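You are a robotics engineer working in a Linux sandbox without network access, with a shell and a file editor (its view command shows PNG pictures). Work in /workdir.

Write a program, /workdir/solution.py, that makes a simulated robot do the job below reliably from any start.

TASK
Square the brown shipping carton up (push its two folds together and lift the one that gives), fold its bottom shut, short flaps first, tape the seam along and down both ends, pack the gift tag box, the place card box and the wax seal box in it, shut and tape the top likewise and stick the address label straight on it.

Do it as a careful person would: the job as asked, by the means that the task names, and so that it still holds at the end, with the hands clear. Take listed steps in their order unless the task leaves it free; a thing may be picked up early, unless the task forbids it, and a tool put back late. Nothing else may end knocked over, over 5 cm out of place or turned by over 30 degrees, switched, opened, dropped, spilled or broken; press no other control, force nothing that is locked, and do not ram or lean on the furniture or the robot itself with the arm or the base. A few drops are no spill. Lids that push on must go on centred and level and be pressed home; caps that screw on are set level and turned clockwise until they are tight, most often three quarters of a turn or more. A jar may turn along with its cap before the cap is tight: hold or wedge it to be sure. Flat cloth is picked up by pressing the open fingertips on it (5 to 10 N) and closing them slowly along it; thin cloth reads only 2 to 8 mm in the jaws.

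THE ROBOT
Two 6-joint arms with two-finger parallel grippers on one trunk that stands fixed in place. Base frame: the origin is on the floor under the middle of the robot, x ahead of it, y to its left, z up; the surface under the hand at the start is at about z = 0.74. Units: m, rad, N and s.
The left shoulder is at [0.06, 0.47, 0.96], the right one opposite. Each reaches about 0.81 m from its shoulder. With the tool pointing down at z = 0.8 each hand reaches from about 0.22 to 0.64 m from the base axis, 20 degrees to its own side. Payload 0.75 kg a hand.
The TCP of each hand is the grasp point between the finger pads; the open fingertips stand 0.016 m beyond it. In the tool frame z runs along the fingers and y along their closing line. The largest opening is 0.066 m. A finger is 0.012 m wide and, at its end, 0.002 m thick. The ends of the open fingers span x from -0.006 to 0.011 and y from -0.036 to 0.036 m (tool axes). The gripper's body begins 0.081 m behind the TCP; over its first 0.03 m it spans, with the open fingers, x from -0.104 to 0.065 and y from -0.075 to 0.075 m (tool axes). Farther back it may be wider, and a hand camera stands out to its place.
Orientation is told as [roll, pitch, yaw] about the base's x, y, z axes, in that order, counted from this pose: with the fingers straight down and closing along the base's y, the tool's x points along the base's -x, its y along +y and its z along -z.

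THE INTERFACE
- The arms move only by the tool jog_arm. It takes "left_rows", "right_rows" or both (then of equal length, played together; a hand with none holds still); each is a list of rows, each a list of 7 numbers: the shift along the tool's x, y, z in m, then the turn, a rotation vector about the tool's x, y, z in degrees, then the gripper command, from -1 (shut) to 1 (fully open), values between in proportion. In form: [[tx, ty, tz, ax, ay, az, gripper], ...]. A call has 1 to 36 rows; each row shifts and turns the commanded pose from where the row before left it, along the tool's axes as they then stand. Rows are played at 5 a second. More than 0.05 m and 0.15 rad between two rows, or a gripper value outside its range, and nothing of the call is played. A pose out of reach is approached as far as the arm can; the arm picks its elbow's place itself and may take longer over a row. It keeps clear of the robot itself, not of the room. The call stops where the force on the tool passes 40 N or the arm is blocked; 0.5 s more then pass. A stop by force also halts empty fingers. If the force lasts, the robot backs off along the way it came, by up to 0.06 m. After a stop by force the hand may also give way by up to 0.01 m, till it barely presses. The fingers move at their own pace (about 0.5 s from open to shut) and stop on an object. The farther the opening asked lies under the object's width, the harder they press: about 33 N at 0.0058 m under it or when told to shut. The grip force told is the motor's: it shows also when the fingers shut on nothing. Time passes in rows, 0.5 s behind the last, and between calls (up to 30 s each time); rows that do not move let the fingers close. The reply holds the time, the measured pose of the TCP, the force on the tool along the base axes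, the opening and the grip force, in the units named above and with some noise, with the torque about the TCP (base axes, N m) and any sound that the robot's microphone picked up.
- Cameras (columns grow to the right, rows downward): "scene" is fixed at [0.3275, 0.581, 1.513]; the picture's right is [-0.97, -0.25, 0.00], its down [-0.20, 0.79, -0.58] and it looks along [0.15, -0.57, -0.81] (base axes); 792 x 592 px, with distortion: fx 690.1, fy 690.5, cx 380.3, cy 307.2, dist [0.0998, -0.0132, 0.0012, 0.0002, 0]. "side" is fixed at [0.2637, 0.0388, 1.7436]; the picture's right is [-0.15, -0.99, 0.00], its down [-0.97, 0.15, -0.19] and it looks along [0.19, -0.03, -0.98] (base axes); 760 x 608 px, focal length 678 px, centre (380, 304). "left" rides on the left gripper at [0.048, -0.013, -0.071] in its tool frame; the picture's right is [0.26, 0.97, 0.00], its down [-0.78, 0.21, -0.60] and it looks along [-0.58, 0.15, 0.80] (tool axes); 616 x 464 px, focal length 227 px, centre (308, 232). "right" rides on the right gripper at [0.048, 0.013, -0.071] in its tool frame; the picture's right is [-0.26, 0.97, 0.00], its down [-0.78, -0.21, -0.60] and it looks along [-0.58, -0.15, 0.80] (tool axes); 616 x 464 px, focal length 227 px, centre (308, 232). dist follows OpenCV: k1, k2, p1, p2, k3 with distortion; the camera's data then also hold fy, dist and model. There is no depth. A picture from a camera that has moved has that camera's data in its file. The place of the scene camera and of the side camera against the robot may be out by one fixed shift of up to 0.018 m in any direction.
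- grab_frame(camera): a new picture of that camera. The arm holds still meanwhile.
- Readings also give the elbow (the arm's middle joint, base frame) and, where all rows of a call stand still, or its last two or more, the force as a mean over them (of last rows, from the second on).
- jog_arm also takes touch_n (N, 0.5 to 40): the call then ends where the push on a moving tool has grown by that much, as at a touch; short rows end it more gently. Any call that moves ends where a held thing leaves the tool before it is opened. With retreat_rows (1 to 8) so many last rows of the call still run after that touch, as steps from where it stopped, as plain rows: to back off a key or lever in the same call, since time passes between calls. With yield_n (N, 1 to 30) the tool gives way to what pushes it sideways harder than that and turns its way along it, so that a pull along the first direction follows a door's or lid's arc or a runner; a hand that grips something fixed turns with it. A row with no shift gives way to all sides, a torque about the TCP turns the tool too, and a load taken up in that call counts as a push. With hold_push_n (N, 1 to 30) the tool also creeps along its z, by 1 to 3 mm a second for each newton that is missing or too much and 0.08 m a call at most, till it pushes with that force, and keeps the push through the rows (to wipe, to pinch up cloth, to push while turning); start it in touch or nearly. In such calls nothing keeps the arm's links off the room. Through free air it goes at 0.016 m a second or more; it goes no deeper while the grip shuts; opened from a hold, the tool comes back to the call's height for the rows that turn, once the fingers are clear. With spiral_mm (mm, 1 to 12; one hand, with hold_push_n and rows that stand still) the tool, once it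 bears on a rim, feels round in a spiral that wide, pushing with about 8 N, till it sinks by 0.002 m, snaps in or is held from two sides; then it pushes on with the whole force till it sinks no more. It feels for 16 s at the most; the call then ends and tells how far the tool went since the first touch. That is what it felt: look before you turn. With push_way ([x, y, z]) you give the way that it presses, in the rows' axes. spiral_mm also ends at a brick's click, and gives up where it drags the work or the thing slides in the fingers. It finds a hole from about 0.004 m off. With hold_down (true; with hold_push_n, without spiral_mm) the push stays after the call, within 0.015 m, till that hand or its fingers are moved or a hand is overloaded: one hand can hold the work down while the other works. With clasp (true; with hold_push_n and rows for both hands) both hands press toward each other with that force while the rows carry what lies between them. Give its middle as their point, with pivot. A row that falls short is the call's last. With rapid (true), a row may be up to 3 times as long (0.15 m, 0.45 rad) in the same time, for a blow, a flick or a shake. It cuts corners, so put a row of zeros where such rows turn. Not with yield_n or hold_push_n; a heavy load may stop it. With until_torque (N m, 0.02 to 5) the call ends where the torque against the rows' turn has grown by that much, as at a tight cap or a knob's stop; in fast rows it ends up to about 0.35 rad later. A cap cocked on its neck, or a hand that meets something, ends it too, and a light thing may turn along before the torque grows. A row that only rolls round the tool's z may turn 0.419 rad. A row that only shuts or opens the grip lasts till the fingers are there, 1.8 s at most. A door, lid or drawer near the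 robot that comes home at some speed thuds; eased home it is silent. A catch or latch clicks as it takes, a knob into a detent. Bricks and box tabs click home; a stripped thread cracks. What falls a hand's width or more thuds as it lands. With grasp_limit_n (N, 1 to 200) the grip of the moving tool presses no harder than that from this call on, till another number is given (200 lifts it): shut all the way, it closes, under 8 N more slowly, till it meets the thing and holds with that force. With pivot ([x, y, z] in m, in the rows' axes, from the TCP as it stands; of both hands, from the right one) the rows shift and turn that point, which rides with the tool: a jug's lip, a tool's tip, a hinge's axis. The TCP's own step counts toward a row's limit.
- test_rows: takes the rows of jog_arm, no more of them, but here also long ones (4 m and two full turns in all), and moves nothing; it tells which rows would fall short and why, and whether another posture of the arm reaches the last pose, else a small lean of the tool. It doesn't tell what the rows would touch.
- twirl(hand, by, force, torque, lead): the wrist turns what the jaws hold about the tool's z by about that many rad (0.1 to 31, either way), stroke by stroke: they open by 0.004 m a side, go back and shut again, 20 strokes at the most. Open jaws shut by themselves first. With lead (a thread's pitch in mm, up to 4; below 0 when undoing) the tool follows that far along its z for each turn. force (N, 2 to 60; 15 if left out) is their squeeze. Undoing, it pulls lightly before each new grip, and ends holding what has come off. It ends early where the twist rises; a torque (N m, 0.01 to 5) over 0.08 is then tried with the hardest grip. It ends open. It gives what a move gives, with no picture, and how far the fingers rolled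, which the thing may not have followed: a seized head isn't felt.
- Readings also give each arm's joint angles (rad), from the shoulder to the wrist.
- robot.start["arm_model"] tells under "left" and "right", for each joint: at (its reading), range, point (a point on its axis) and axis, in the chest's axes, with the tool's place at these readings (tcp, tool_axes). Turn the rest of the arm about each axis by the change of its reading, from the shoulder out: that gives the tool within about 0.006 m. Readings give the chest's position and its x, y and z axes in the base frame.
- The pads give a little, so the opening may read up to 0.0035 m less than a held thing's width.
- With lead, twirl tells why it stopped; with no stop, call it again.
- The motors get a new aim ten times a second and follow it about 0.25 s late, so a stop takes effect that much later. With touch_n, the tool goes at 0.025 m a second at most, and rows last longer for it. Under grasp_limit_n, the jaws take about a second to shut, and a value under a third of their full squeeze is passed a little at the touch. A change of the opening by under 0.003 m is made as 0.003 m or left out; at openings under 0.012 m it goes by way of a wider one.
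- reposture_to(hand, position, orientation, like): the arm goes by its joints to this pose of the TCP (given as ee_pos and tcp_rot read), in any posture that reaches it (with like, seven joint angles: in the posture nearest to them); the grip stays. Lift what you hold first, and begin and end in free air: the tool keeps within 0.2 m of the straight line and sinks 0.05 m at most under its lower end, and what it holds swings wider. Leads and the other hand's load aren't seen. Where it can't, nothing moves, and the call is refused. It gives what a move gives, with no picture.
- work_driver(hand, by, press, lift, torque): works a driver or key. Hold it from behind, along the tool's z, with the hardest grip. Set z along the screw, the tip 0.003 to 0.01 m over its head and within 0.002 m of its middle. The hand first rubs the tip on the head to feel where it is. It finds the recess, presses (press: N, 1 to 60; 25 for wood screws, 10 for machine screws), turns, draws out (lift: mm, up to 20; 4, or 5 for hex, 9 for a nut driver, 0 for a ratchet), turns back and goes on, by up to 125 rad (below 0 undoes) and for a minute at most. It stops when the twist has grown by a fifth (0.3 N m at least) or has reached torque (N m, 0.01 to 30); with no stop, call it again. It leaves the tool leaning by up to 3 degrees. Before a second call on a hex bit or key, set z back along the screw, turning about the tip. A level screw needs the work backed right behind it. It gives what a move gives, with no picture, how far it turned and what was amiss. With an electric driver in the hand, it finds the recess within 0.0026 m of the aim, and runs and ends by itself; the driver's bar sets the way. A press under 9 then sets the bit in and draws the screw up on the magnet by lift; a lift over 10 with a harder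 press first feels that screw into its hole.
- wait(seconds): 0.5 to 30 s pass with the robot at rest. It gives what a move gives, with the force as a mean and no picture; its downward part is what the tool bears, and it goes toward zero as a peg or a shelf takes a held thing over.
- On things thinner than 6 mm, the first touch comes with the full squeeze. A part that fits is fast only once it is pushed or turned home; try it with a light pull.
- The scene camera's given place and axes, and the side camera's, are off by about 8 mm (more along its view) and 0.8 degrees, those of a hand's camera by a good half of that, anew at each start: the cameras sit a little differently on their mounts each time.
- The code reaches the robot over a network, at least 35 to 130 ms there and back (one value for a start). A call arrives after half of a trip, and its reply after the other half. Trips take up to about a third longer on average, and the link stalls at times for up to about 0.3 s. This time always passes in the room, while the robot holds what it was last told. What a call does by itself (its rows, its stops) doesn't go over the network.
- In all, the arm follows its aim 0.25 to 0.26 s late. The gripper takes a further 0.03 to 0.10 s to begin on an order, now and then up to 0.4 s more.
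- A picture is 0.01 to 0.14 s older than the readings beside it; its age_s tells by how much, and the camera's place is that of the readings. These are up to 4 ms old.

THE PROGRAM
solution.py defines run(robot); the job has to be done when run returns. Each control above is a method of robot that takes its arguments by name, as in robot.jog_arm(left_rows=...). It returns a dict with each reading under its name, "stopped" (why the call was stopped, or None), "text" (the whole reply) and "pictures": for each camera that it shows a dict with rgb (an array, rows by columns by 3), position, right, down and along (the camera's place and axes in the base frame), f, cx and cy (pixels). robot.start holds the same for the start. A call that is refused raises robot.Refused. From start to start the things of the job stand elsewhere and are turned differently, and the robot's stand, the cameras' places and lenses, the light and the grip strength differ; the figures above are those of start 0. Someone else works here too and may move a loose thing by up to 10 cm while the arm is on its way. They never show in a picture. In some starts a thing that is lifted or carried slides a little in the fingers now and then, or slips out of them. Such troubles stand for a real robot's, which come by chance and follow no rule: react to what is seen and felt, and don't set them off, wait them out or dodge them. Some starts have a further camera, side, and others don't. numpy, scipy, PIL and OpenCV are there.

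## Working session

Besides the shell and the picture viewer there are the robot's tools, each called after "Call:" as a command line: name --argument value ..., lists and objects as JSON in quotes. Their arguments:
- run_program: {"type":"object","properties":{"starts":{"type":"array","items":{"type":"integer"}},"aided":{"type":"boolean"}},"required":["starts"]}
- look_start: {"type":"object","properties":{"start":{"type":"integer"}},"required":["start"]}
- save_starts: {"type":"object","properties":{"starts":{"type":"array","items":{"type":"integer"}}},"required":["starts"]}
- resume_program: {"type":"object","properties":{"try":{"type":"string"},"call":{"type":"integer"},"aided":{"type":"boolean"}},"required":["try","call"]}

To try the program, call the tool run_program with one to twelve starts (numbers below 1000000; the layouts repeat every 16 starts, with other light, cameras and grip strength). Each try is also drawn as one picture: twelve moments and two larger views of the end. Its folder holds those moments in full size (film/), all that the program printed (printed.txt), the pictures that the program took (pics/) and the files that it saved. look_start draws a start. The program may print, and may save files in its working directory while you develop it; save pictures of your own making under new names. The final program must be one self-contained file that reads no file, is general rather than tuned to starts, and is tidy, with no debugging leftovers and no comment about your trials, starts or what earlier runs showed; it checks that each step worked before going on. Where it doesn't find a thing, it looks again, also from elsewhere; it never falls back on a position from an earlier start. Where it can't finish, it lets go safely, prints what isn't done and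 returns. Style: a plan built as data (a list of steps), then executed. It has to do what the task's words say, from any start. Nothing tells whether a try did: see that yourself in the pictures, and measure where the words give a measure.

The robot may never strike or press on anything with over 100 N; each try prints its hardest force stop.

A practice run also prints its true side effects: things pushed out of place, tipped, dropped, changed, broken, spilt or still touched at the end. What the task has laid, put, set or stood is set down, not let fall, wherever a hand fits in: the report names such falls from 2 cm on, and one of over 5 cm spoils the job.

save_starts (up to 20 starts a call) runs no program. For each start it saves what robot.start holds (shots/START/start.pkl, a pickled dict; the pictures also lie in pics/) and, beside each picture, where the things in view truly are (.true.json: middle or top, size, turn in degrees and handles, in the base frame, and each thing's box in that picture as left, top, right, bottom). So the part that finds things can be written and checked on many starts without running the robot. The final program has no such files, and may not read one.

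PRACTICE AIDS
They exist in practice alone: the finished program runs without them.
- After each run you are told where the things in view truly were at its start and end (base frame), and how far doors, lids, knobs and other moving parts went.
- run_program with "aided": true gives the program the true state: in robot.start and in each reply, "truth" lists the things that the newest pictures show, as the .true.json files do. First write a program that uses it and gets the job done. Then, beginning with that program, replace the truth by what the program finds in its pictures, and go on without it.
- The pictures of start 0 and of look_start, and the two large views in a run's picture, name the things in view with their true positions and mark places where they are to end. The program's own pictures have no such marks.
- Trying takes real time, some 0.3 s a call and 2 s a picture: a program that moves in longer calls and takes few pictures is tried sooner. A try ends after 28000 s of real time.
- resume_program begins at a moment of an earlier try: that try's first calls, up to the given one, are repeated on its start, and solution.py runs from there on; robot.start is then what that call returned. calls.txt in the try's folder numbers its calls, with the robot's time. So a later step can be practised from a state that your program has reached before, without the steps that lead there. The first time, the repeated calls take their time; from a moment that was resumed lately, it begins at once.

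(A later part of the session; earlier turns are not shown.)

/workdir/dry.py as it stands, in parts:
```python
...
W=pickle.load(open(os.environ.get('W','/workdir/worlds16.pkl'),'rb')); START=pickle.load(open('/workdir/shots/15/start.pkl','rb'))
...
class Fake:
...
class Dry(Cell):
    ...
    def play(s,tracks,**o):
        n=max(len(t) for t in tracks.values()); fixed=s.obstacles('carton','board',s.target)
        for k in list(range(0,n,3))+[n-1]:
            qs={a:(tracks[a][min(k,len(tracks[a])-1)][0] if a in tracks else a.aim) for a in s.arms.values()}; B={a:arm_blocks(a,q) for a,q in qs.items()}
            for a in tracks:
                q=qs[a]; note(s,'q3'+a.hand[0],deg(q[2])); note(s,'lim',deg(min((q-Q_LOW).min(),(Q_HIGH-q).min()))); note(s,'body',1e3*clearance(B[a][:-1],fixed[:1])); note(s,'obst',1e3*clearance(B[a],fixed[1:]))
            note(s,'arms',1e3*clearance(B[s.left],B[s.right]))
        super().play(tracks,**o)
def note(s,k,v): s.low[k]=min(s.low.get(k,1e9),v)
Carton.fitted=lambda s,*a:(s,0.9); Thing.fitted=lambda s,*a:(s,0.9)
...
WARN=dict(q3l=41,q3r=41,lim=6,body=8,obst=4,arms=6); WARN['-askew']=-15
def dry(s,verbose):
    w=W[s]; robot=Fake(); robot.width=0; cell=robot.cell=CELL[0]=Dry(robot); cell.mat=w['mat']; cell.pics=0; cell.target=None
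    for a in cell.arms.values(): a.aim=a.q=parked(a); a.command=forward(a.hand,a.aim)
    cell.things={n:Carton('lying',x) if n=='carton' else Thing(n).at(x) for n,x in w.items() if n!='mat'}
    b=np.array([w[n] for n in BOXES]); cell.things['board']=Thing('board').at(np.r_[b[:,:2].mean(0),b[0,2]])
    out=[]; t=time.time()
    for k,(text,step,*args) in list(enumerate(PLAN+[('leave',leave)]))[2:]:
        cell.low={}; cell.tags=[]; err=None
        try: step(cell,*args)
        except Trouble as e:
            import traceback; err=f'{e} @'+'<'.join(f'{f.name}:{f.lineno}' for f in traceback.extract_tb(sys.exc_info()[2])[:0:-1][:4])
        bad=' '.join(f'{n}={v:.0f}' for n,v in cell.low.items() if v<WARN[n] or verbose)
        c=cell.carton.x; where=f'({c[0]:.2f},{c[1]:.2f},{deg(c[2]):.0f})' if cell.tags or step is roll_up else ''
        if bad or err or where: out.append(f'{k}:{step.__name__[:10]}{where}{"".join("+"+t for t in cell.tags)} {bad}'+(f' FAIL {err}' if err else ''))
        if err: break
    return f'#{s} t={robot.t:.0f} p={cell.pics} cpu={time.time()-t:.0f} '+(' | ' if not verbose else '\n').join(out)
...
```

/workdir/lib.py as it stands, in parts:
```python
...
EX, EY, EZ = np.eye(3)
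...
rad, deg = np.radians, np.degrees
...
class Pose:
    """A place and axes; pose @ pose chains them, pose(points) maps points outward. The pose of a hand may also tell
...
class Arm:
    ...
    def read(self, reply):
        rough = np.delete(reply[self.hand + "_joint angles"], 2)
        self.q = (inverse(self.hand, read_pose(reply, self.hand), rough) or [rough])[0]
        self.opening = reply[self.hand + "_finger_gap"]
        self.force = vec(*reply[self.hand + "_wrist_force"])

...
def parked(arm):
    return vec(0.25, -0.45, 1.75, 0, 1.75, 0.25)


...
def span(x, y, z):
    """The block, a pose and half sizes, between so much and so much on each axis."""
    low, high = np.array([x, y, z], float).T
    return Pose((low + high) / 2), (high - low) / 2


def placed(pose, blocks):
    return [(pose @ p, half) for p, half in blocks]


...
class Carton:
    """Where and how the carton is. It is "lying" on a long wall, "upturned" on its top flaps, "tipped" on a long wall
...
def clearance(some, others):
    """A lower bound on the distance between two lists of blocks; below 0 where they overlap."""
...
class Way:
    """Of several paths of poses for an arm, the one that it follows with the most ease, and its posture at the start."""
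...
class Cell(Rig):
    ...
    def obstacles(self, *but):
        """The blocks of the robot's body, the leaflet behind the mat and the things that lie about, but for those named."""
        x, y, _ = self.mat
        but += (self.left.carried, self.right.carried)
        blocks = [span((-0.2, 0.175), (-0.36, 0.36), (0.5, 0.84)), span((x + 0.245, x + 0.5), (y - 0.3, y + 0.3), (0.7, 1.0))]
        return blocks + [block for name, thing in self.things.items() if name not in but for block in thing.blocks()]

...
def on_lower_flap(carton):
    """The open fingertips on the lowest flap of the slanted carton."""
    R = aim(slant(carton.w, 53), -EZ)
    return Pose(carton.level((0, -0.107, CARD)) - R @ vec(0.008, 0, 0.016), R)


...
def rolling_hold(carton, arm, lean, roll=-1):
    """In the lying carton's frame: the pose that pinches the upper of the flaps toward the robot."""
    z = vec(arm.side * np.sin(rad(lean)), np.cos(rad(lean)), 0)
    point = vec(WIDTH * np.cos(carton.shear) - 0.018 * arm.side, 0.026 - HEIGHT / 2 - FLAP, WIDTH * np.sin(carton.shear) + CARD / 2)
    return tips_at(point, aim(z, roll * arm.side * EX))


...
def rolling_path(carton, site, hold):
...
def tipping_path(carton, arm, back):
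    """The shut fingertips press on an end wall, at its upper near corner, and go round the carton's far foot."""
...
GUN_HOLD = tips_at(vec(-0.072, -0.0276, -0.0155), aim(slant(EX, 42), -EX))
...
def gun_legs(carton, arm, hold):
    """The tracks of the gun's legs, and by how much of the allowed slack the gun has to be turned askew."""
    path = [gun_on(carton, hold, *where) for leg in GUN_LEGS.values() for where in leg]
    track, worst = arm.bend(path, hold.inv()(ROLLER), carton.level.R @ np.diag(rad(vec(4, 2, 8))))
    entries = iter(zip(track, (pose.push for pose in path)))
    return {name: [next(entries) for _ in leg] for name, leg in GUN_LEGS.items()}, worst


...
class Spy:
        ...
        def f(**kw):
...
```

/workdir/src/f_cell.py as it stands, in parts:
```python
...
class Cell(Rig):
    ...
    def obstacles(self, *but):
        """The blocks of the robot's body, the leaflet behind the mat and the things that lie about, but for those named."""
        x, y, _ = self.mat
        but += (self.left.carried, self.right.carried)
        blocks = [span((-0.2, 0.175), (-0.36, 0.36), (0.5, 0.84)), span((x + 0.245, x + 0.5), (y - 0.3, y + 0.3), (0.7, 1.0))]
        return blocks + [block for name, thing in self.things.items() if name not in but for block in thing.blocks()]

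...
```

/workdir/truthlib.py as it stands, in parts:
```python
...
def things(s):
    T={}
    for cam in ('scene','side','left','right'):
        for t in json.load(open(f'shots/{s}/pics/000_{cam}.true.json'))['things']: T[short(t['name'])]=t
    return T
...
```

```bash
cd /workdir && python3 - <<'E'
p='src/f_cell.py'; s=open(p).read()
s=s.replace("""        blocks = [span((-0.2, 0.175), (-0.36, 0.36), (0.5, 0.84)), span((x + 0.245, x + 0.5), (y - 0.3, y + 0.3), (0.7, 1.0))]
""","""        body = placed(Pose((self.left.error[6:9] + self.right.error[6:9]) / 2), [span((-0.2, 0.18), (-0.6, 0.6), (0.5, 0.83))])
        blocks = body + [span((x + 0.245, x + 0.5), (y - 0.25, y + 0.25), (0.7, 1.0))]
""")
open(p,'w').write(s)
p='dry.py'; s=open(p).read()
s=s.replace("note(s,'obst',1e3*clearance(B[a],fixed[1:]))","note(s,'obst',1e3*clearance(B[a],fixed[1:]),lambda:who(a,B[a],{n:t.blocks() for n,t in s.things.items() if n not in('carton','board',s.target,a.carried)}|dict(leaf=fixed[1:2])))")
s=s.replace("note(s,'arms',1e3*clearance(B[s.left],B[s.right]))","note(s,'arms',1e3*clearance(B[s.left],B[s.right]),lambda:who(s.left,B[s.left],{f'r{j}':[b] for j,b in enumerate(B[s.right])}))")
s=s.replace("def note(s,k,v): s.low[k]=min(s.low.get(k,1e9),v)","""def who(a,B,T):
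    n=min(T,key=lambda n:clearance(B,T[n])); return f'{a.hand[0]}{np.argmin([clearance([b],T[n]) for b in B])}/{n[:5]}'
def note(s,k,v,f=None):
    if v<s.low.get(k,1e9):
        s.low[k]=v
        if v<WARN[k]:
            fr=sys._getframe(1)
            while fr.f_code.co_name in('play','glide','move','swing','stay','travel','begin','approach','settle','gl','watch','locate','sync','grip','pinch','release'): last=fr.f_code.co_name; fr=fr.f_back
            s.who[k]=f'[{f() if f else ""} {last}:{fr.f_lineno}]'""")
s=s.replace("cell.low={};","cell.low={}; cell.who={};").replace("f'{n}={v:.0f}' for","f'{n}={v:.0f}{cell.who.get(n,\"\")}' for").replace("body=8","body=3")
open(p,'w').write(s)
E
./mk; OMP_NUM_THREADS=1 python3 dry.py
```

```text
#0 t=238 p=72 cpu=4 2:lift_fold body=-3[ move:1372] obst=-4[r6/place move:1357] | 3:bend_squar(0.46,0.06,-69)+push0.05  | 4:roll_up(0.40,0.08,-75)  | 6:fold_long_ arms=1[l3/r2 move:1709] | 7:tape_seam obst=-5[l9/tape  release:1559] arms=1[l18/r8 approach:1837] | 8:tip_over  FAIL the work is out of reach @begin:1087<approach:1095<approach:25<tip_over:1487
#1 t=83 p=36 cpu=1 2:lift_fold(0.53,0.16,-105)+slide  | 3:bend_squar(0.52,0.11,-105)+push0.05  | 4:roll_up(0.52,0.11,-105)  FAIL the work is out of reach @begin:1087<approach:1095<approach:25<roll_up:1448
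#2 t=245 p=72 cpu=4 3:bend_squar(0.51,0.06,-82)+push0.08 obst=-0[l3/label move:1336] | 4:roll_up(0.42,0.09,-75)  | 6:fold_long_ arms=1[l3/r2 move:1709] | 7:tape_seam arms=0[l18/r8 approach:1837] q3r=38[ approach:1837] | 8:tip_over  FAIL the work is out of reach @begin:1087<approach:1095<approach:25<tip_over:1487
#3 t=239 p=72 cpu=4 2:lift_fold(0.47,0.10,-80)+slide  | 4:roll_up(0.40,0.08,-75)  | 6:fold_long_ arms=1[l3/r2 move:1709] | 7:tape_seam obst=-1[l9/tape  release:1559] arms=1[l18/r8 approach:1837] | 8:tip_over  FAIL the work is out of reach @begin:1087<approach:1095<approach:25<tip_over:1487
#4 t=252 p=80 cpu=4 2:lift_fold(0.47,0.16,-95)+slide  | 3:bend_squar(0.47,0.11,-95)+push0.05  | 4:roll_up(0.40,0.08,-75)  | 6:fold_long_ arms=1[l3/r2 move:1709] | 7:tape_seam obst=-5[l9/tape  release:1559] arms=1[l18/r8 approach:1837] | 8:tip_over  FAIL the work is out of reach @begin:1087<approach:1095<approach:25<tip_over:1487
#5 t=252 p=80 cpu=4 2:lift_fold(0.48,0.10,-105)+slide  | 3:bend_squar(0.47,0.07,-105)+push0.03  | 4:roll_up(0.41,0.08,-75)  | 6:fold_long_ arms=1[l3/r2 move:1709] | 7:tape_seam obst=-5[l9/tape  release:1559] arms=1[l18/r8 approach:1837] | 8:tip_over  FAIL the work is out of reach @begin:1087<approach:1095<approach:25<tip_over:1487
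#6 t=576 p=181 cpu=11 2:lift_fold(0.47,-0.01,-95)+slide  | 3:bend_squar(0.47,-0.06,-95)+push0.05 obst=-5[l7/tape  move:1336] | 4:roll_up(0.37,0.05,-80)  | 6:fold_long_ arms=1[l3/r2 move:1709] | 7:tape_seam obst=-5[l9/tape  release:1559] arms=-3[l17/r8 approach:1837] | 9:roll_up(0.41,0.00,-85)  | 14:fold_long_ obst=-11[l8/label move:1726] arms=6[l8/r3 move:1709] | 15:tape_seam obst=-5[l9/tape  release:1559] arms=-0[l18/r8 move:1839] -askew=-17[ gl:1833] | 16:stick_labe body=-11[ approach:1924]
#7 t=238 p=72 cpu=4 2:lift_fold(0.47,0.09,-95)+slide  | 4:roll_up(0.40,0.08,-75)  | 6:fold_long_ arms=1[l3/r2 move:1709] | 7:tape_seam obst=-5[l9/tape  release:1559] arms=1[l18/r8 approach:1837] | 8:tip_over  FAIL the work is out of reach @begin:1087<approach:1095<approach:25<tip_over:1487
#8 t=262 p=80 cpu=6 2:lift_fold(0.46,-0.02,-85)+slide body=3[ move:1372] | 4:roll_up(0.33,0.03,-80)  | 6:fold_long_ arms=1[l3/r2 move:1709] | 7:tape_seam obst=-5[l9/tape  release:1559] arms=-19[l18/r8 approach:1837] | 9:roll_up(0.47,0.05,-80)  FAIL the work is out of reach @begin:1087<approach:1095<approach:25<roll_up:1448
#9 t=57 p=28 cpu=1 2:lift_fold(0.47,0.03,-75)+slide  | 3:bend_squar(0.48,-0.00,-75)+push0.03 obst=-11[l3/tape  move:1336] FAIL the work is out of reach @begin:1087<approach:1095<approach:25<bend_square:1395
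#10 t=240 p=72 cpu=4 2:lift_fold body=-6[ move:1372] | 3:bend_squar(0.45,0.02,-95)+push0.06 body=-1[ approach:1395] | 4:roll_up(0.40,0.08,-75)  | 6:fold_long_ arms=1[l3/r2 move:1709] | 7:tape_seam obst=-5[l9/tape  release:1559] arms=1[l18/r8 approach:1837] | 8:tip_over  FAIL the work is out of reach @begin:1087<approach:1095<approach:25<tip_over:1487
#11 t=245 p=72 cpu=4 3:bend_squar(0.48,0.01,-99)+push0.05 q3l=36[ move:1337] obst=2[l3/label move:1336] | 4:roll_up(0.42,0.08,-75)  | 6:fold_long_ arms=1[l3/r2 move:1709] | 7:tape_seam arms=0[l18/r8 approach:1837] | 8:tip_over  FAIL the work is out of reach @begin:1087<approach:1095<approach:25<tip_over:1487
#12 t=250 p=80 cpu=4 2:lift_fold(0.47,0.12,-85)+slide  | 3:bend_squar(0.47,0.06,-85)+push0.06 obst=3[l7/tape  move:1336] | 4:roll_up(0.41,0.08,-75)  | 6:fold_long_ arms=1[l3/r2 move:1709] | 7:tape_seam obst=-5[l9/tape  release:1559] arms=1[l18/r8 approach:1837] | 8:tip_over  FAIL the work is out of reach @begin:1087<approach:1095<approach:25<tip_over:1487
#13 t=226 p=64 cpu=4 2:lift_fold obst=-1[r7/place move:1357] | 4:roll_up(0.41,0.08,-75)  | 6:fold_long_ arms=1[l3/r2 move:1709] | 7:tape_seam obst=-5[l9/tape  release:1559] arms=1[l18/r8 approach:1837] | 8:tip_over  FAIL the work is out of reach @begin:1087<approach:1095<approach:25<tip_over:1487
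#14 t=580 p=181 cpu=11 3:bend_squar(0.47,-0.01,-95)+push0.06 q3l=32[ move:1337] lim=4[ move:1336] obst=-4[l7/tape  move:1336] | 4:roll_up(0.38,0.05,-80)  | 6:fold_long_ arms=1[l3/r2 move:1709] | 7:tape_seam obst=-5[l9/tape  release:1559] arms=0[l18/r8 approach:1837] | 9:roll_up(0.41,0.00,-85)  | 13:fold_short(0.43,0.04,-80)+slide  | 14:fold_long_ obst=-31[l8/label move:1723] arms=6[l8/r3 move:1709] | 15:tape_seam obst=-7[l18/label glide:1863] arms=0[l18/r8 approach:1837]
#15 t=596 p=189 cpu=12 2:lift_fold(0.47,0.05,-95)+slide  | 3:bend_squar(0.46,-0.02,-95)+push0.07 obst=-10[l3/tape  move:1336] | 4:roll_up(0.37,0.05,-80)  | 6:fold_long_ arms=1[l3/r2 move:1709] | 7:tape_seam obst=-5[l9/tape  release:1559] arms=0[l18/r8 approach:1837] | 9:roll_up(0.41,0.00,-85)  | 13:fold_short(0.42,0.04,-80)+slide  | 14:fold_long_ obst=-34[l8/label move:1723] arms=6[l8/r3 move:1709] | 15:tape_seam obst=-8[l18/label glide:1863] arms=0[l18/r8 approach:1837]
```

```bash
cd /workdir && cat > grid.py <<'E'
from dry import *
def mk(s=15):
    w=W[s]; robot=Fake(); robot.width=0; cell=robot.cell=CELL[0]=Dry(robot); cell.mat=w['mat']; cell.low={}; cell.who={}
    for a in cell.arms.values(): a.aim=a.q=parked(a)
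    return cell
def table(title,f,xs,ys,yaws):
    print(title,'| y=',ys,'| yaws',yaws)
    for x in xs: print(f' x={x:.2f} ',' | '.join(' '.join(f(x,y,rad(a)) for y in ys) for a in yaws))
def e(w): return '--' if w.path is None else f'{min(99,max(-9,w.ease*100)):2.0f}'
E
cat > t.py <<'E'
from grid import *
cell=mk(); L,R=cell.left,cell.right; body=cell.obstacles()[:1]
ys=(-0.08,-0.04,0,0.04,0.08,0.12); yaws=(-100,-90,-80,-70)
L.grip=1
def f(x,y,a):
    c=Carton('lying',(x,y,a,rad(35))); pin=on_lower_flap(c); w=c.w
    return e(Way(L,[[pin + (0.14 * EZ - 0.05 * w), pin + (0.02 * EZ - 0.03 * w), pin]]))
table('pin2',f,(0.44,0.48,0.52,0.56),ys,yaws)
for arm in (L,R):
  def f(x,y,a):
    c=Carton('upturned',(x,y,a,rad(86))); back=x+0.078-max(0.35,x-0.06)
    return e(Way(arm,[tipping_path(c,arm,back)]))
  table('tip '+arm.hand,f,(0.38,0.42,0.46),ys,yaws)
L.grip=R.grip=0.2
for arm in (L,R):
  def f(x,y,a):
    c=Carton('lying',(x,y,a,rad(86))); site=Carton('upturned',(max(0.41,x-0.06),0.04,rad(-78),rad(86)))
    return e(Way(arm,[rolling_path(c,site,rolling_hold(c,arm,*how)) for how in ((25, -1), (33, -1), (15, -1), (20, 1))],body))
  table('roll '+arm.hand,f,(0.44,0.48,0.52,0.56),ys,yaws)
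for st in ('upturned','upright'):
  def f(x,y,a):
    c=Carton(st,(x,y,a,rad(90))); legs,k=gun_legs(c,L,GUN_HOLD); return f'{min(9.9,k):.1f}'
  table('tape '+st,f,(0.38,0.42,0.46),ys,(-110,-85,-78,-70,-60))
E
OMP_NUM_THREADS=1 python3 t.py
```

```text
pin2 | y= (-0.08, -0.04, 0, 0.04, 0.08, 0.12) | yaws (-100, -90, -80, -70)
 x=0.44  21 28 28 28 28 28 |  5 19 28 28 28 28 | -- -- 16 27 28 28 | -- -- -- 13 25 28
 x=0.48  18 28 28 28 28 28 | -- 16 27 28 28 28 | -- -- 13 24 28 28 | -- -- -- 10 22 28
 x=0.52  14 25 28 28 28 28 | -- 12 23 28 28 28 | -- --  9 21 28 28 | -- -- --  4 18 28
 x=0.56   8 20 28 28 28 28 | --  6 19 28 28 28 | -- -- -- 16 26 28 | -- -- -- -- 12 23
tip left | y= (-0.08, -0.04, 0, 0.04, 0.08, 0.12) | yaws (-100, -90, -80, -70)
 x=0.38  15 21 26 28 26 19 | 28 28 28 28 28 28 | 28 28 28 28 28 28 | 28 28 28 28 28 25
 x=0.42  12 19 23 27 24 17 | 28 28 28 28 28 28 | 28 28 28 28 28 28 | 28 28 28 28 28 28
 x=0.46  -- --  8 13 16 14 | 21 26 28 28 28 28 | 28 28 28 28 28 28 | 28 28 28 28 28 28
tip right | y= (-0.08, -0.04, 0, 0.04, 0.08, 0.12) | yaws (-100, -90, -80, -70)
 x=0.38  28 28 28 28 28 28 | 28 28 28 28 28 28 | 27 28 25 21 14  5 | 12  8 -- -- -- --
 x=0.42  28 28 28 28 28 28 | 28 28 28 28 28 25 | 25 27 23 18 11 -- |  8 -- -- -- -- --
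 x=0.46  28 28 28 28 28 28 | 28 28 28 25 20 12 | 16 13  8 -- -- -- | -- -- -- -- -- --
roll left | y= (-0.08, -0.04, 0, 0.04, 0.08, 0.12) | yaws (-100, -90, -80, -70)
 x=0.44  28 28 28 28 28 28 | 27 27 27 27 27 27 | 18 18 18 18 18 18 |  7 18 21 21 21 21
 x=0.48  28 28 28 28 28 19 | 28 28 28 28 28 28 | 27 28 28 28 28 28 | 14 26 28 29 29 28
 x=0.52  26 21 21 21 20  7 | 27 27 27 27 26 21 | 26 27 27 27 27 27 | 10 23 27 27 27 27
 x=0.56  13 12 -- -- --  4 | 13 13 13 13 13  7 | 13 13 13 13 13 13 |  5 13 13 13 13 13
roll right | y= (-0.08, -0.04, 0, 0.04, 0.08, 0.12) | yaws (-100, -90, -80, -70)
 x=0.44  -- -- -- -- -- -- | -- -- -- -- -- -- | -- -- -- -- -- -- | -- -- -- -- -- --
 x=0.48  -- -- -- -- -- -- | -- -- -- -- -- -- | -- -- -- -- -- -- | -- -- -- -- -- --
 x=0.52  -- -- -- -- -- -- | -- -- -- -- -- -- | -- -- -- -- -- -- | -- -- -- -- -- --
 x=0.56  -- -- -- -- -- -- | -- -- -- -- -- -- | -- -- -- -- -- -- | -- -- -- -- -- --
tape upturned | y= (-0.08, -0.04, 0, 0.04, 0.08, 0.12) | yaws (-110, -85, -78, -70, -60)
 x=0.38  1.5 1.7 2.1 3.4 3.1 2.8 | 2.9 1.8 0.9 0.9 1.2 1.7 | 3.7 2.4 1.2 0.5 0.7 1.0 | 8.3 3.1 2.0 0.8 0.4 0.5 | 9.5 4.0 2.8 1.6 0.4 0.3
 x=0.42  1.5 3.8 3.5 3.1 2.8 2.4 | 3.2 2.1 1.0 0.9 1.2 1.6 | 9.6 2.8 1.6 0.8 0.8 1.2 | 9.9 3.5 2.4 1.2 0.5 0.6 | 9.9 4.9 3.2 2.1 0.9 0.3
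 x=0.46  2.7 3.1 3.3 2.9 2.5 2.2 | 9.3 2.4 1.4 1.0 1.2 1.5 | 9.9 3.1 2.1 1.0 0.9 1.2 | 9.9 8.9 2.8 1.7 0.6 0.9 | 9.9 9.6 3.8 2.6 1.5 0.4
tape upright | y= (-0.08, -0.04, 0, 0.04, 0.08, 0.12) | yaws (-110, -85, -78, -70, -60)
 x=0.38  1.9 2.1 2.2 1.7 1.5 1.4 | 2.4 1.1 1.1 1.3 1.4 1.8 | 3.0 1.8 0.6 0.7 0.8 1.3 | 3.8 2.5 1.2 0.4 0.5 1.3 | 5.2 3.3 2.1 0.9 0.4 0.5
 x=0.42  1.3 3.5 3.2 2.8 2.4 2.1 | 2.7 1.5 1.5 1.2 1.3 1.8 | 3.4 2.2 1.0 1.0 1.2 1.4 | 8.6 2.9 1.7 0.5 0.6 0.7 | 8.6 3.8 2.6 1.4 0.4 0.4
 x=0.46  1.3 3.3 2.9 2.6 2.2 1.8 | 3.1 1.9 1.4 1.1 1.6 9.9 | 9.7 2.6 1.5 1.4 1.3 1.4 | 9.9 3.4 2.3 1.1 0.8 1.0 | 9.9 7.6 3.1 2.0 0.9 0.4
```

```bash
cd /workdir && wc -l src/*.py && cat src/a_geo.py src/c_rig.py
```

```text
   141 src/a_geo.py
   189 src/b_vis.py
   303 src/c_rig.py
   327 src/d_models.py
    28 src/e_shapes.py
   221 src/f_cell.py
    62 src/g_site.py
   131 src/h_square.py
   115 src/i_turn.py
    96 src/j_pack.py
   123 src/k_fold.py
   147 src/l_tape.py
    75 src/m_label.py
    49 src/y_plan.py
   131 src/z_dev.py
  2138 total
from contextlib import suppress
from itertools import product

import cv2
import numpy as np
from scipy.optimize import least_squares
from scipy.spatial.transform import Rotation

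# ---------------------------------------------------------------- geometry

EX, EY, EZ = np.eye(3)
TABLE = 0.74
rad, deg = np.radians, np.degrees
norm = np.linalg.norm


class Trouble(Exception):
    """A step did not come off."""


def vec(*a):
    return np.array(a, float)


def unit(v):
    v = np.asarray(v, float)
    return v / norm(v)


def rot(v):
    """Rotation matrix of a rotation vector."""
    t = norm(v)
    if t < 1e-12:
        return np.eye(3)
    x, y, z = np.asarray(v) / t
    k = np.array([[0, -z, y], [z, 0, -x], [-y, x, 0]])
    return np.eye(3) + np.sin(t) * k + (1 - np.cos(t)) * k @ k


def rotvec(R):
    return Rotation.from_matrix(R).as_rotvec()


def wrap(a, period=2 * np.pi):
    return (a + period / 2) % period - period / 2


def heading(a):
    return vec(np.cos(a), np.sin(a), 0)


def aim(z, x):
    """Axes whose z is as given and whose x lies as near as it can to the given one."""
    z = unit(z)
    x = unit(x - z * (z @ np.asarray(x, float)))
    return np.column_stack([x, np.cross(z, x), z])


class Pose:
    """A place and axes; pose @ pose chains them, pose(points) maps points outward. The pose of a hand may also tell
    with what force the hand is to push there."""
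    push = np.zeros(3)

    def __init__(self, p=(0, 0, 0), R=np.eye(3)):
        self.p, self.R = np.array(p, float), np.array(R, float)

    def __matmul__(self, other):
        return Pose(self.p + self.R @ other.p, self.R @ other.R)

    def __call__(self, points):
        return np.asarray(points, float) @ self.R.T + self.p

    def __add__(self, shift):
        return Pose(self.p + shift, self.R)

    def inv(self):
        return Pose(-self.R.T @ self.p, self.R.T)

    def pushing(self, force):
        pose = Pose(self.p, self.R)
        pose.push = np.array(force, float)
        return pose

    def toward(self, other, t):
        pose = Pose(self.p + t * (other.p - self.p), self.R @ rot(t * rotvec(self.R.T @ other.R)))
        return pose.pushing(self.push + t * (other.push - self.push))

    def gap(self, other):
        return norm(other.p - self.p), norm(rotvec(self.R.T @ other.R))


# ---------------------------------------------------------------- the arms' kinematics

SIDE = {"left": 1, "right": -1}
Q_LOW = vec(-3.054, -1.815, 0.035, -3.054, -1.832, -3.054)
Q_HIGH = vec(3.054, 1.221, 3.106, 3.054, 2.199, 3.054)
UPPER, CRANK, FORE, HAND = np.hypot(0.3, 0.06), np.arctan2(0.06, 0.3), 0.3, 0.2
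DOWN = np.diag([-1.0, 1.0, -1.0])
FLANGE = np.array([[0, 0, 1], [0, 1, 0], [-1, 0, 0.0]])
TIP = vec(0.004, 0, 0.016)


def shoulder(hand):
    return vec(0.06, 0.47 * SIDE[hand], 0.96)


def chain(hand, q):
    """Points on the six joint axes, the axes and the pose of the TCP."""
    s, base = SIDE[hand], shoulder(hand)
    R1 = rot(-s * q[0] * EZ)
    elbow = base + R1 @ rot(q[1] * EY) @ vec(0.06, 0, 0.3)
    R3 = R1 @ rot((q[1] + q[2] - np.pi / 2) * EY)
    wrist = elbow + FORE * R3[:, 0]
    R4 = R3 @ rot(-s * q[3] * EX)
    R6 = R4 @ rot(q[4] * EY) @ rot(-s * q[5] * EX)
    axes = [-s * EZ, R1[:, 1], R1[:, 1], -s * R3[:, 0], R4[:, 1], -s * R6[:, 0]]
    points = [base, base, elbow, wrist, wrist, wrist]
    return np.array(points), np.array(axes), Pose(wrist + HAND * R6[:, 0], R6 @ FLANGE)


def forward(hand, q):
    return chain(hand, q)[2]


def inverse(hand, pose, near):
    """Elbow-up joint angles for a pose, the nearest to `near` first; limits are not checked."""
    s = SIDE[hand]
    w = pose.p - HAND * pose.R[:, 2] - shoulder(hand)
    c = (w @ w - UPPER ** 2 - FORE ** 2) / (2 * UPPER * FORE)
    if abs(c) > 1:
        return []
    bend = np.arccos(c)
    q1 = -s * np.arctan2(w[1], w[0])
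    q2 = np.arctan2(np.hypot(w[0], w[1]), w[2]) - np.arctan2(FORE * np.sin(bend), UPPER + FORE * c) - CRANK
    q3 = bend + CRANK
    M = (rot(-s * q1 * EZ) @ rot((q2 + q3 - np.pi / 2) * EY)).T @ pose.R @ FLANGE.T
    found = [vec(q1, q2, q3, -s * np.arctan2(k * M[1, 0], -k * M[2, 0]), k * np.arccos(np.clip(M[0, 0], -1, 1)),
                 -s * np.arctan2(k * M[0, 1], k * M[0, 2])) for k in (1, -1)]
    return sorted(found, key=lambda q: np.abs(q - near)[3:].sum())


# ---------------------------------------------------------------- moving the arms

LAG = rad(vec(0.1, 0.8, 0.48, 0.25, 0.27, 0.2))         # how far friction keeps each joint behind its command
DROOP = rad(vec(0, 0.21, 0.3, 1.6, 1.6, 1.6))           # how far each joint sinks for 1 N m of the arm's own weight
GIVE = rad(vec(0.76, 0.18, 0.16, 0.85, 0.16, 3.0))      # how far each joint gives to 1 N m from outside
STRETCHED = vec(-9, -9, CRANK + 0.1, -9, -9, -9)
ERROR_SPREAD = np.r_[rad(vec(0.8, 0.5, 0.5, 3, 2, 3)), 0.012, 0.012, 0.002, [0.0035] * 3, [rad(0.5)] * 3]


def read_pose(reply, hand):
    return Pose(reply[hand + "_ee_pos"], Rotation.from_euler("xyz", reply[hand + "_tcp_rot"]).as_matrix() @ DOWN)


def grip_for(opening):
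    return float(np.clip((opening - 0.002) / 0.032 - 1, -1, 1))


def tips_at(point, R):
    """The pose of the TCP that puts the middle of the fingertips at a point."""
    return Pose(point - R @ TIP, R)


class Arm:
    """One arm: how its true pose differs from its readings, and what to command to reach a true pose."""

    def __init__(self, hand, start):
        self.hand, self.side = hand, SIDE[hand]
        self.error = np.zeros(15)                       # joint offsets, shift of the base, shift and turn of the camera
        self.sightings = []
        self.command = read_pose(start, hand)
        self.mount = self.command.inv() @ camera_pose(start["pictures"][hand])
        self.read(start)
        self.aim = self.q.copy()                        # the joint readings that the last row was meant to give
        self.trend, self.bias, self.adrift = np.zeros(6), np.zeros(6), False
        self.grip, self.push, self.point = 1.0, np.zeros(3), TIP
        self.carried, self.hold, self.grasp, self.pinching = None, Pose(), None, False
        self.held, self.load = [], (0.0, np.zeros(3))   # the blocks of what it carries; their mass and its place

    def read(self, reply):
        rough = np.delete(reply[self.hand + "_joint angles"], 2)
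        self.q = (inverse(self.hand, read_pose(reply, self.hand), rough) or [rough])[0]
        self.opening = reply[self.hand + "_finger_gap"]
        self.force = vec(*reply[self.hand + "_wrist_force"])

    def true(self, q, error=None):
        error = self.error if error is None else error
        return forward(self.hand, q + error[:6]) + error[6:9]

    def eye(self, error=None):
        error = self.error if error is None else error
        return Pose(self.mount.p + error[9:12], rot(error[12:]) @ self.mount.R)

    @property
    def pose(self):
        return self.true(self.q)

    @property
    def goal(self):
        return self.true(self.aim).pushing(self.push)

    @property
    def miss(self):
        return self.pose(self.point) - self.goal(self.point)

    def postures(self, pose, near, margin=0.06):
        """The joint readings that give a true pose, the nearest to `near` first."""
        found = [q - self.error[:6] for q in inverse(self.hand, pose + -self.error[6:9], near + self.error[:6])]
        return [q for q in found if (q > Q_LOW + margin).all() and (q < Q_HIGH - margin).all() and q[2] > CRANK + 0.15]

    def trace(self, path, q):
        """The joint readings along a path of true poses from q on, or None where the arm can't follow it."""
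        track = [q]
        for pose in path:
            found = self.postures(pose, track[-1])
            if not found or np.abs(found[0] - track[-1]).max() > 1.5:
                return None
            track.append(found[0])
        return track[1:]

    def bend(self, path, point, slack):
        """Smooth joint readings, clear of the joints' ends, that keep a point of the hand on a path of poses and let the
        hand's axes give way where they must; slack is the matrix of how far they may turn. Returns them and the worst
        turn, as a multiple of the slack."""
        count, weight, best = len(path), np.linalg.inv(slack), (None, np.inf)
        low, high = np.maximum(Q_LOW + 0.2, STRETCHED + 0.48), Q_HIGH - 0.2
        smooth = np.kron(np.diff(np.eye(count), axis=0), np.eye(6)) / 0.35
        for q in inverse(self.hand, path[count // 2], self.aim):
            track = np.tile(q, (count, 1))
            for _ in range(30):
                outside = np.clip(track, low, high) - track
                normal = smooth.T @ smooth + np.diag(1e3 * (outside != 0).ravel() + 1.0)
                pull, misses = 1e3 * outside.ravel() - smooth.T @ smooth @ track.ravel(), []
                for k, pose in enumerate(path):
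                    points, axes, tcp = chain(self.hand, track[k] + self.error[:6])
                    rates = np.vstack([np.cross(axes, tcp(point) - points).T / 0.001, weight @ axes.T])
                    misses.append(np.r_[(pose(point) - tcp(point) - self.error[6:9]) / 0.001, weight @ rotvec(pose.R @ tcp.R.T)])
                    normal[6 * k:6 * k + 6, 6 * k:6 * k + 6] += rates.T @ rates
                    pull[6 * k:6 * k + 6] += rates.T @ misses[-1]
                step = np.linalg.solve(normal, pull).reshape(count, 6)
                track = track + step / np.maximum(1, np.abs(step).max(1, keepdims=True) / 0.25)
                if np.abs(step).max() < 0.004:
                    break
            best = min(best, (track, np.abs(misses).max()), key=lambda b: b[1])
        return best

    def ease(self, q):
        """How far, in rad, the arm is from its joints' ends, from full stretch and from a straight wrist."""
        straight = min(abs(q[4]), abs(q[4] + self.error[4]))
        return min((q - Q_LOW).min(), (Q_HIGH - q).min(), 0.6 * (q[2] - CRANK - 0.1), straight)

    def sag(self, q):
        """How far the joints give under the arm's own weight, the load and the push that is asked for."""
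        points, axes, tcp = chain(self.hand, q)

        def torque(at, force, joints=6):
            return (np.cross(at - points, force) * axes).sum(1) * (np.arange(6) < joints)

        weight = -9.81 * EZ
        own = torque(points[2], 0.7 * weight, 2) + torque(points[3], 0.5 * weight, 3) + torque(tcp((-0.015, 0, -0.12)), 0.3 * weight)
        return DROOP * own + GIVE * (torque(tcp(self.load[1]), self.load[0] * weight) - torque(tcp(self.point), self.push)) + self.bias

    def ask(self, q):
        """What to command for the joints to come to rest at q."""
        self.trend = np.clip(self.trend + (q - self.aim) / rad(0.12), -1, 1)
        return np.clip(q - self.sag(q) + LAG * self.trend, np.maximum(Q_LOW + 0.01, STRETCHED), Q_HIGH - 0.01)

    def row(self, q, push):
        self.push = push
        command = forward(self.hand, self.ask(q))
        step = self.command.inv() @ command
        shift, turn = step.p, rotvec(step.R)
        shift, turn = shift * min(1, 0.0495 / (norm(shift) + 1e-12)), turn * min(1, 0.149 / (norm(turn) + 1e-12))
        self.command, self.aim = self.command @ Pose(shift, rot(turn)), q
        return [float(x) for x in (*shift, *deg(turn), self.grip)]

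    def calibrate(self, q, pose, information):
        """Takes in one sighting of the camera's true pose at the joint readings q."""
        floor = np.diag([0.0005 ** 2] * 3 + [0.002 ** 2] * 3)
        weight = np.linalg.cholesky(np.linalg.inv(np.linalg.inv(information) + floor)).T
        self.sightings.append((q, pose, weight))

        def misses(x):
            out = []
            for q, seen, weight in self.sightings:
                eye = self.true(q, x * ERROR_SPREAD) @ self.eye(x * ERROR_SPREAD)
                out.append(weight @ np.r_[seen.p - eye.p, rotvec(seen.R @ eye.R.T)])
            return np.concatenate(out)

        fit = least_squares(lambda x: np.r_[misses(x), x], self.error / ERROR_SPREAD, loss="soft_l1", f_scale=2.0)
        self.error = fit.x * ERROR_SPREAD
        return np.abs(misses(fit.x)).max()


class Rig:
    """Both arms and all cameras, in the frame in which the mat lies where it was first seen."""

    def __init__(self, robot):
        self.robot, self.reply = robot, robot.start
        self.arms = {hand: Arm(hand, robot.start) for hand in SIDE}
        self.left, self.right = self.arms["left"], self.arms["right"]
        self.fixed = {name: camera_pose(p) for name, p in robot.start["pictures"].items() if name not in SIDE}
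        self.white = {name: vec(5.45, 0, 0.02) for name in robot.start["pictures"]}
        self.mat = None

    def call(self, control, **arguments):
        self.reply = getattr(self.robot, control)(**arguments)
        for arm in self.arms.values():
            arm.read(self.reply)
        return self.reply

    def look(self, name):
        picture = self.robot.grab_frame(camera=name)["pictures"][name]
        if name in self.fixed:
            return View(name, picture, self.fixed[name], self.white[name])
        arm = self.arms[name]
        q = (inverse(name, camera_pose(picture) @ arm.mount.inv(), arm.q) or [arm.q])[0]
        view = View(name, picture, arm.true(q) @ arm.eye(), self.white[name])
        view.q = q
        return view

    def play(self, tracks, **options):
        """Plays tracks ({arm: [(q, push), ...]}) together, a row for each entry."""
        count = max(len(track) for track in tracks.values())
        for first in range(0, count, 36):
            rows = {arm.hand + "_rows": [arm.row(*track[min(k, len(track) - 1)]) for k in range(first, min(count, first + 36))]
                    for arm, track in tracks.items()}
            reply = self.call("jog_arm", **rows, **options)
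            if reply["stopped"] or "out of reach" in reply["text"]:
                for arm in tracks:
                    arm.aim, arm.push, arm.adrift = arm.q.copy(), np.zeros(3), True
                    arm.command = forward(arm.hand, arm.q if reply["stopped"] else arm.ask(arm.q))
                raise Trouble("a move was cut short: " + (reply["stopped"] or "out of reach"))

    def glide(self, tracks, speed=np.inf, **options):
        """Plays tracks together, with more rows between their entries where one would be too long or too fast."""
        fine = {arm: [] for arm in tracks}
        for k in range(max(len(track) for track in tracks.values())):
            ends = {arm: (fine[arm][-1] if k else (arm.aim, arm.push), track[min(k, len(track) - 1)]) for arm, track in tracks.items()}
            parts = max(max(joint_rows(arm, a[0], b[0], speed), int(np.ceil(norm(b[1] - a[1]) / 5))) for arm, (a, b) in ends.items())
            for arm, (a, b) in ends.items():
                fine[arm] += [(a[0] + (b[0] - a[0]) * t, a[1] + (b[1] - a[1]) * t) for t in np.arange(1, parts + 1) / parts]
        self.play(fine, **options)

    def move(self, goals, speed=0.2, **options):
        """Straight lines through one or more true poses ({arm: pose or [pose, ...]}), the hands keeping pace."""
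        goals = {arm: [arm.goal] + (goal if isinstance(goal, list) else [goal]) for arm, goal in goals.items()}
        paths = {arm: [] for arm in goals}
        for k in range(1, max(len(goal) for goal in goals.values())):
            ends = {arm: (goal[min(k - 1, len(goal) - 1)], goal[min(k, len(goal) - 1)]) for arm, goal in goals.items()}
            parts = max(1, *(int(np.ceil(max(d, a / 4) * 5 / speed - 1e-6)) for d, a in (p.gap(q) for p, q in ends.values())))
            for arm, (a, b) in ends.items():
                paths[arm] += [a.toward(b, (j + 1) / parts) for j in range(parts)]
        tracks = {arm: arm.trace(path, arm.aim) for arm, path in paths.items()}
        if None in tracks.values():
            raise Trouble("a hand can't follow its path")
        self.glide({arm: list(zip(tracks[arm], (pose.push for pose in paths[arm]))) for arm in paths}, **options)

    def swing(self, routes):
        """Goes by the joints through free air ({arm: [q, ...]})."""
        self.glide({arm: [(q, np.zeros(3)) for q in route] for arm, route in routes.items()})

    def sync(self, arm, q):
        """Goes by the joints to q, and leaves the commanded pose known exactly."""
        arm.push = np.zeros(3)
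        command = forward(arm.hand, arm.ask(q))
        try:
            self.call("reposture_to", hand=arm.hand, position=command.p.tolist(), like=np.insert(q, 2, 0).tolist(),
                      orientation=Rotation.from_matrix(command.R @ DOWN).as_euler("xyz").tolist())
            arm.command, arm.aim, arm.adrift = command, q, False
        except self.robot.Refused:
            self.swing({arm: [q]})

    def stay(self, arms, rows=1, **options):
        self.play({arm: [(arm.aim, arm.push)] * rows for arm in arms}, **options)

    def settle(self, *arms):
        """In free air: learns by how much the joints have missed their aim, and makes up for it."""
        for arm in arms:
            miss = arm.q - arm.aim
            arm.bias += miss * np.where(miss * arm.trend < 0, 1.0, 0.7)
            arm.trend = np.where(np.abs(miss) > rad(0.15), -np.sign(miss), arm.trend)
        self.stay(arms)

    def grip(self, arm, opening, rows=3, **options):
        arm.grip = grip_for(opening)
        self.stay([arm], rows, **options)


def joint_rows(arm, a, b, speed):
    """How many rows a straight move of the joints takes."""
    poses = [forward(arm.hand, a + (b - a) * t) for t in np.linspace(0, 1, 5 if np.abs(b - a).max() > 0.3 else 2)]
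    rate = max(max(d / 0.044, turn / 0.135) for d, turn in (p.gap(q) for p, q in zip(poses, poses[1:]))) * (len(poses) - 1)
    pace = max(norm(poses[-1](arm.point) - poses[0](arm.point)), poses[0].gap(poses[-1])[1] / 4) * 5 / speed
    return max(1, int(np.ceil(max(rate, pace, np.abs(b - a).max() / 0.25))))


# ---------------------------------------------------------------- calibration

# camera's place from the mat's middle (y to the hand's own side), height over the table, and the wrist's roll
SIGHTINGS = [(-0.13, 0.22, 0.36, 0.6), (-0.04, 0.14, 0.27, 2.3), (-0.17, 0.05, 0.27, 1.2), (-0.2, 0.15, 0.24, -0.8),
             (-0.02, 0.25, 0.30, -1.9), (-0.12, 0.1, 0.33, -0.2), (-0.1, 0.2, 0.3, 1.7)]


def parked(arm):
    return vec(0.25, -0.45, 1.75, 0, 1.75, 0.25)


def gaze(arm, eye, target, roll):
    """Joint readings that put the hand's camera at `eye`, looking at `target`, with the wrist rolled about so."""
    poses = [Pose(eye, aim(target - eye, heading(a))) @ arm.eye().inv() for a in np.arange(0, 2 * np.pi, 0.2)]
    found = [q for pose in poses for q in arm.postures(pose, arm.aim, 0.15) if q[2] > 0.55 and q[4] > 0.25 and abs(q[3]) < 1.4]
    return min(found, key=lambda q: abs(q[5] - roll), default=None)


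def calibrate(rig):
    for arm in rig.arms.values():
        rig.sync(arm, parked(arm))
    views = [rig.look(name) for name in rig.fixed]
    rig.mat = find_mat(views)
    if rig.mat is None:
        raise Trouble("the mat is not to be seen")
    for view in views:
        if align_to_mat(view, rig.mat, 0.012, 0.015, (25, 12, 6, 3, 2)) is not None:
            rig.fixed[view.name] = view.pose
        rig.white[view.name] = table_white(view, rig.mat)
    for arm in rig.arms.values():
        for x, y, z, roll in SIGHTINGS:
            q = gaze(arm, rig.mat + vec(x, y * arm.side, z), rig.mat + vec(-0.02, 0.03 * arm.side, 0), roll)
            if q is None:
                continue
            rig.sync(arm, q)
            view = rig.look(arm.hand)
            information = align_to_mat(view, rig.mat, 0.02, 0.06, (45, 25, 12, 6, 3, 2))
            if information is not None and view.grid_marks > 50:
                rig.white[arm.hand] = table_white(view, rig.mat)
                worst = arm.calibrate(view.q, view.pose, information)
                if len(arm.sightings) >= 5 and worst < 4:
                    break
        rig.sync(arm, parked(arm))
        if len(arm.sightings) < 3:
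            raise Trouble(f"the {arm.hand} hand's camera can't be set against the mat")
```

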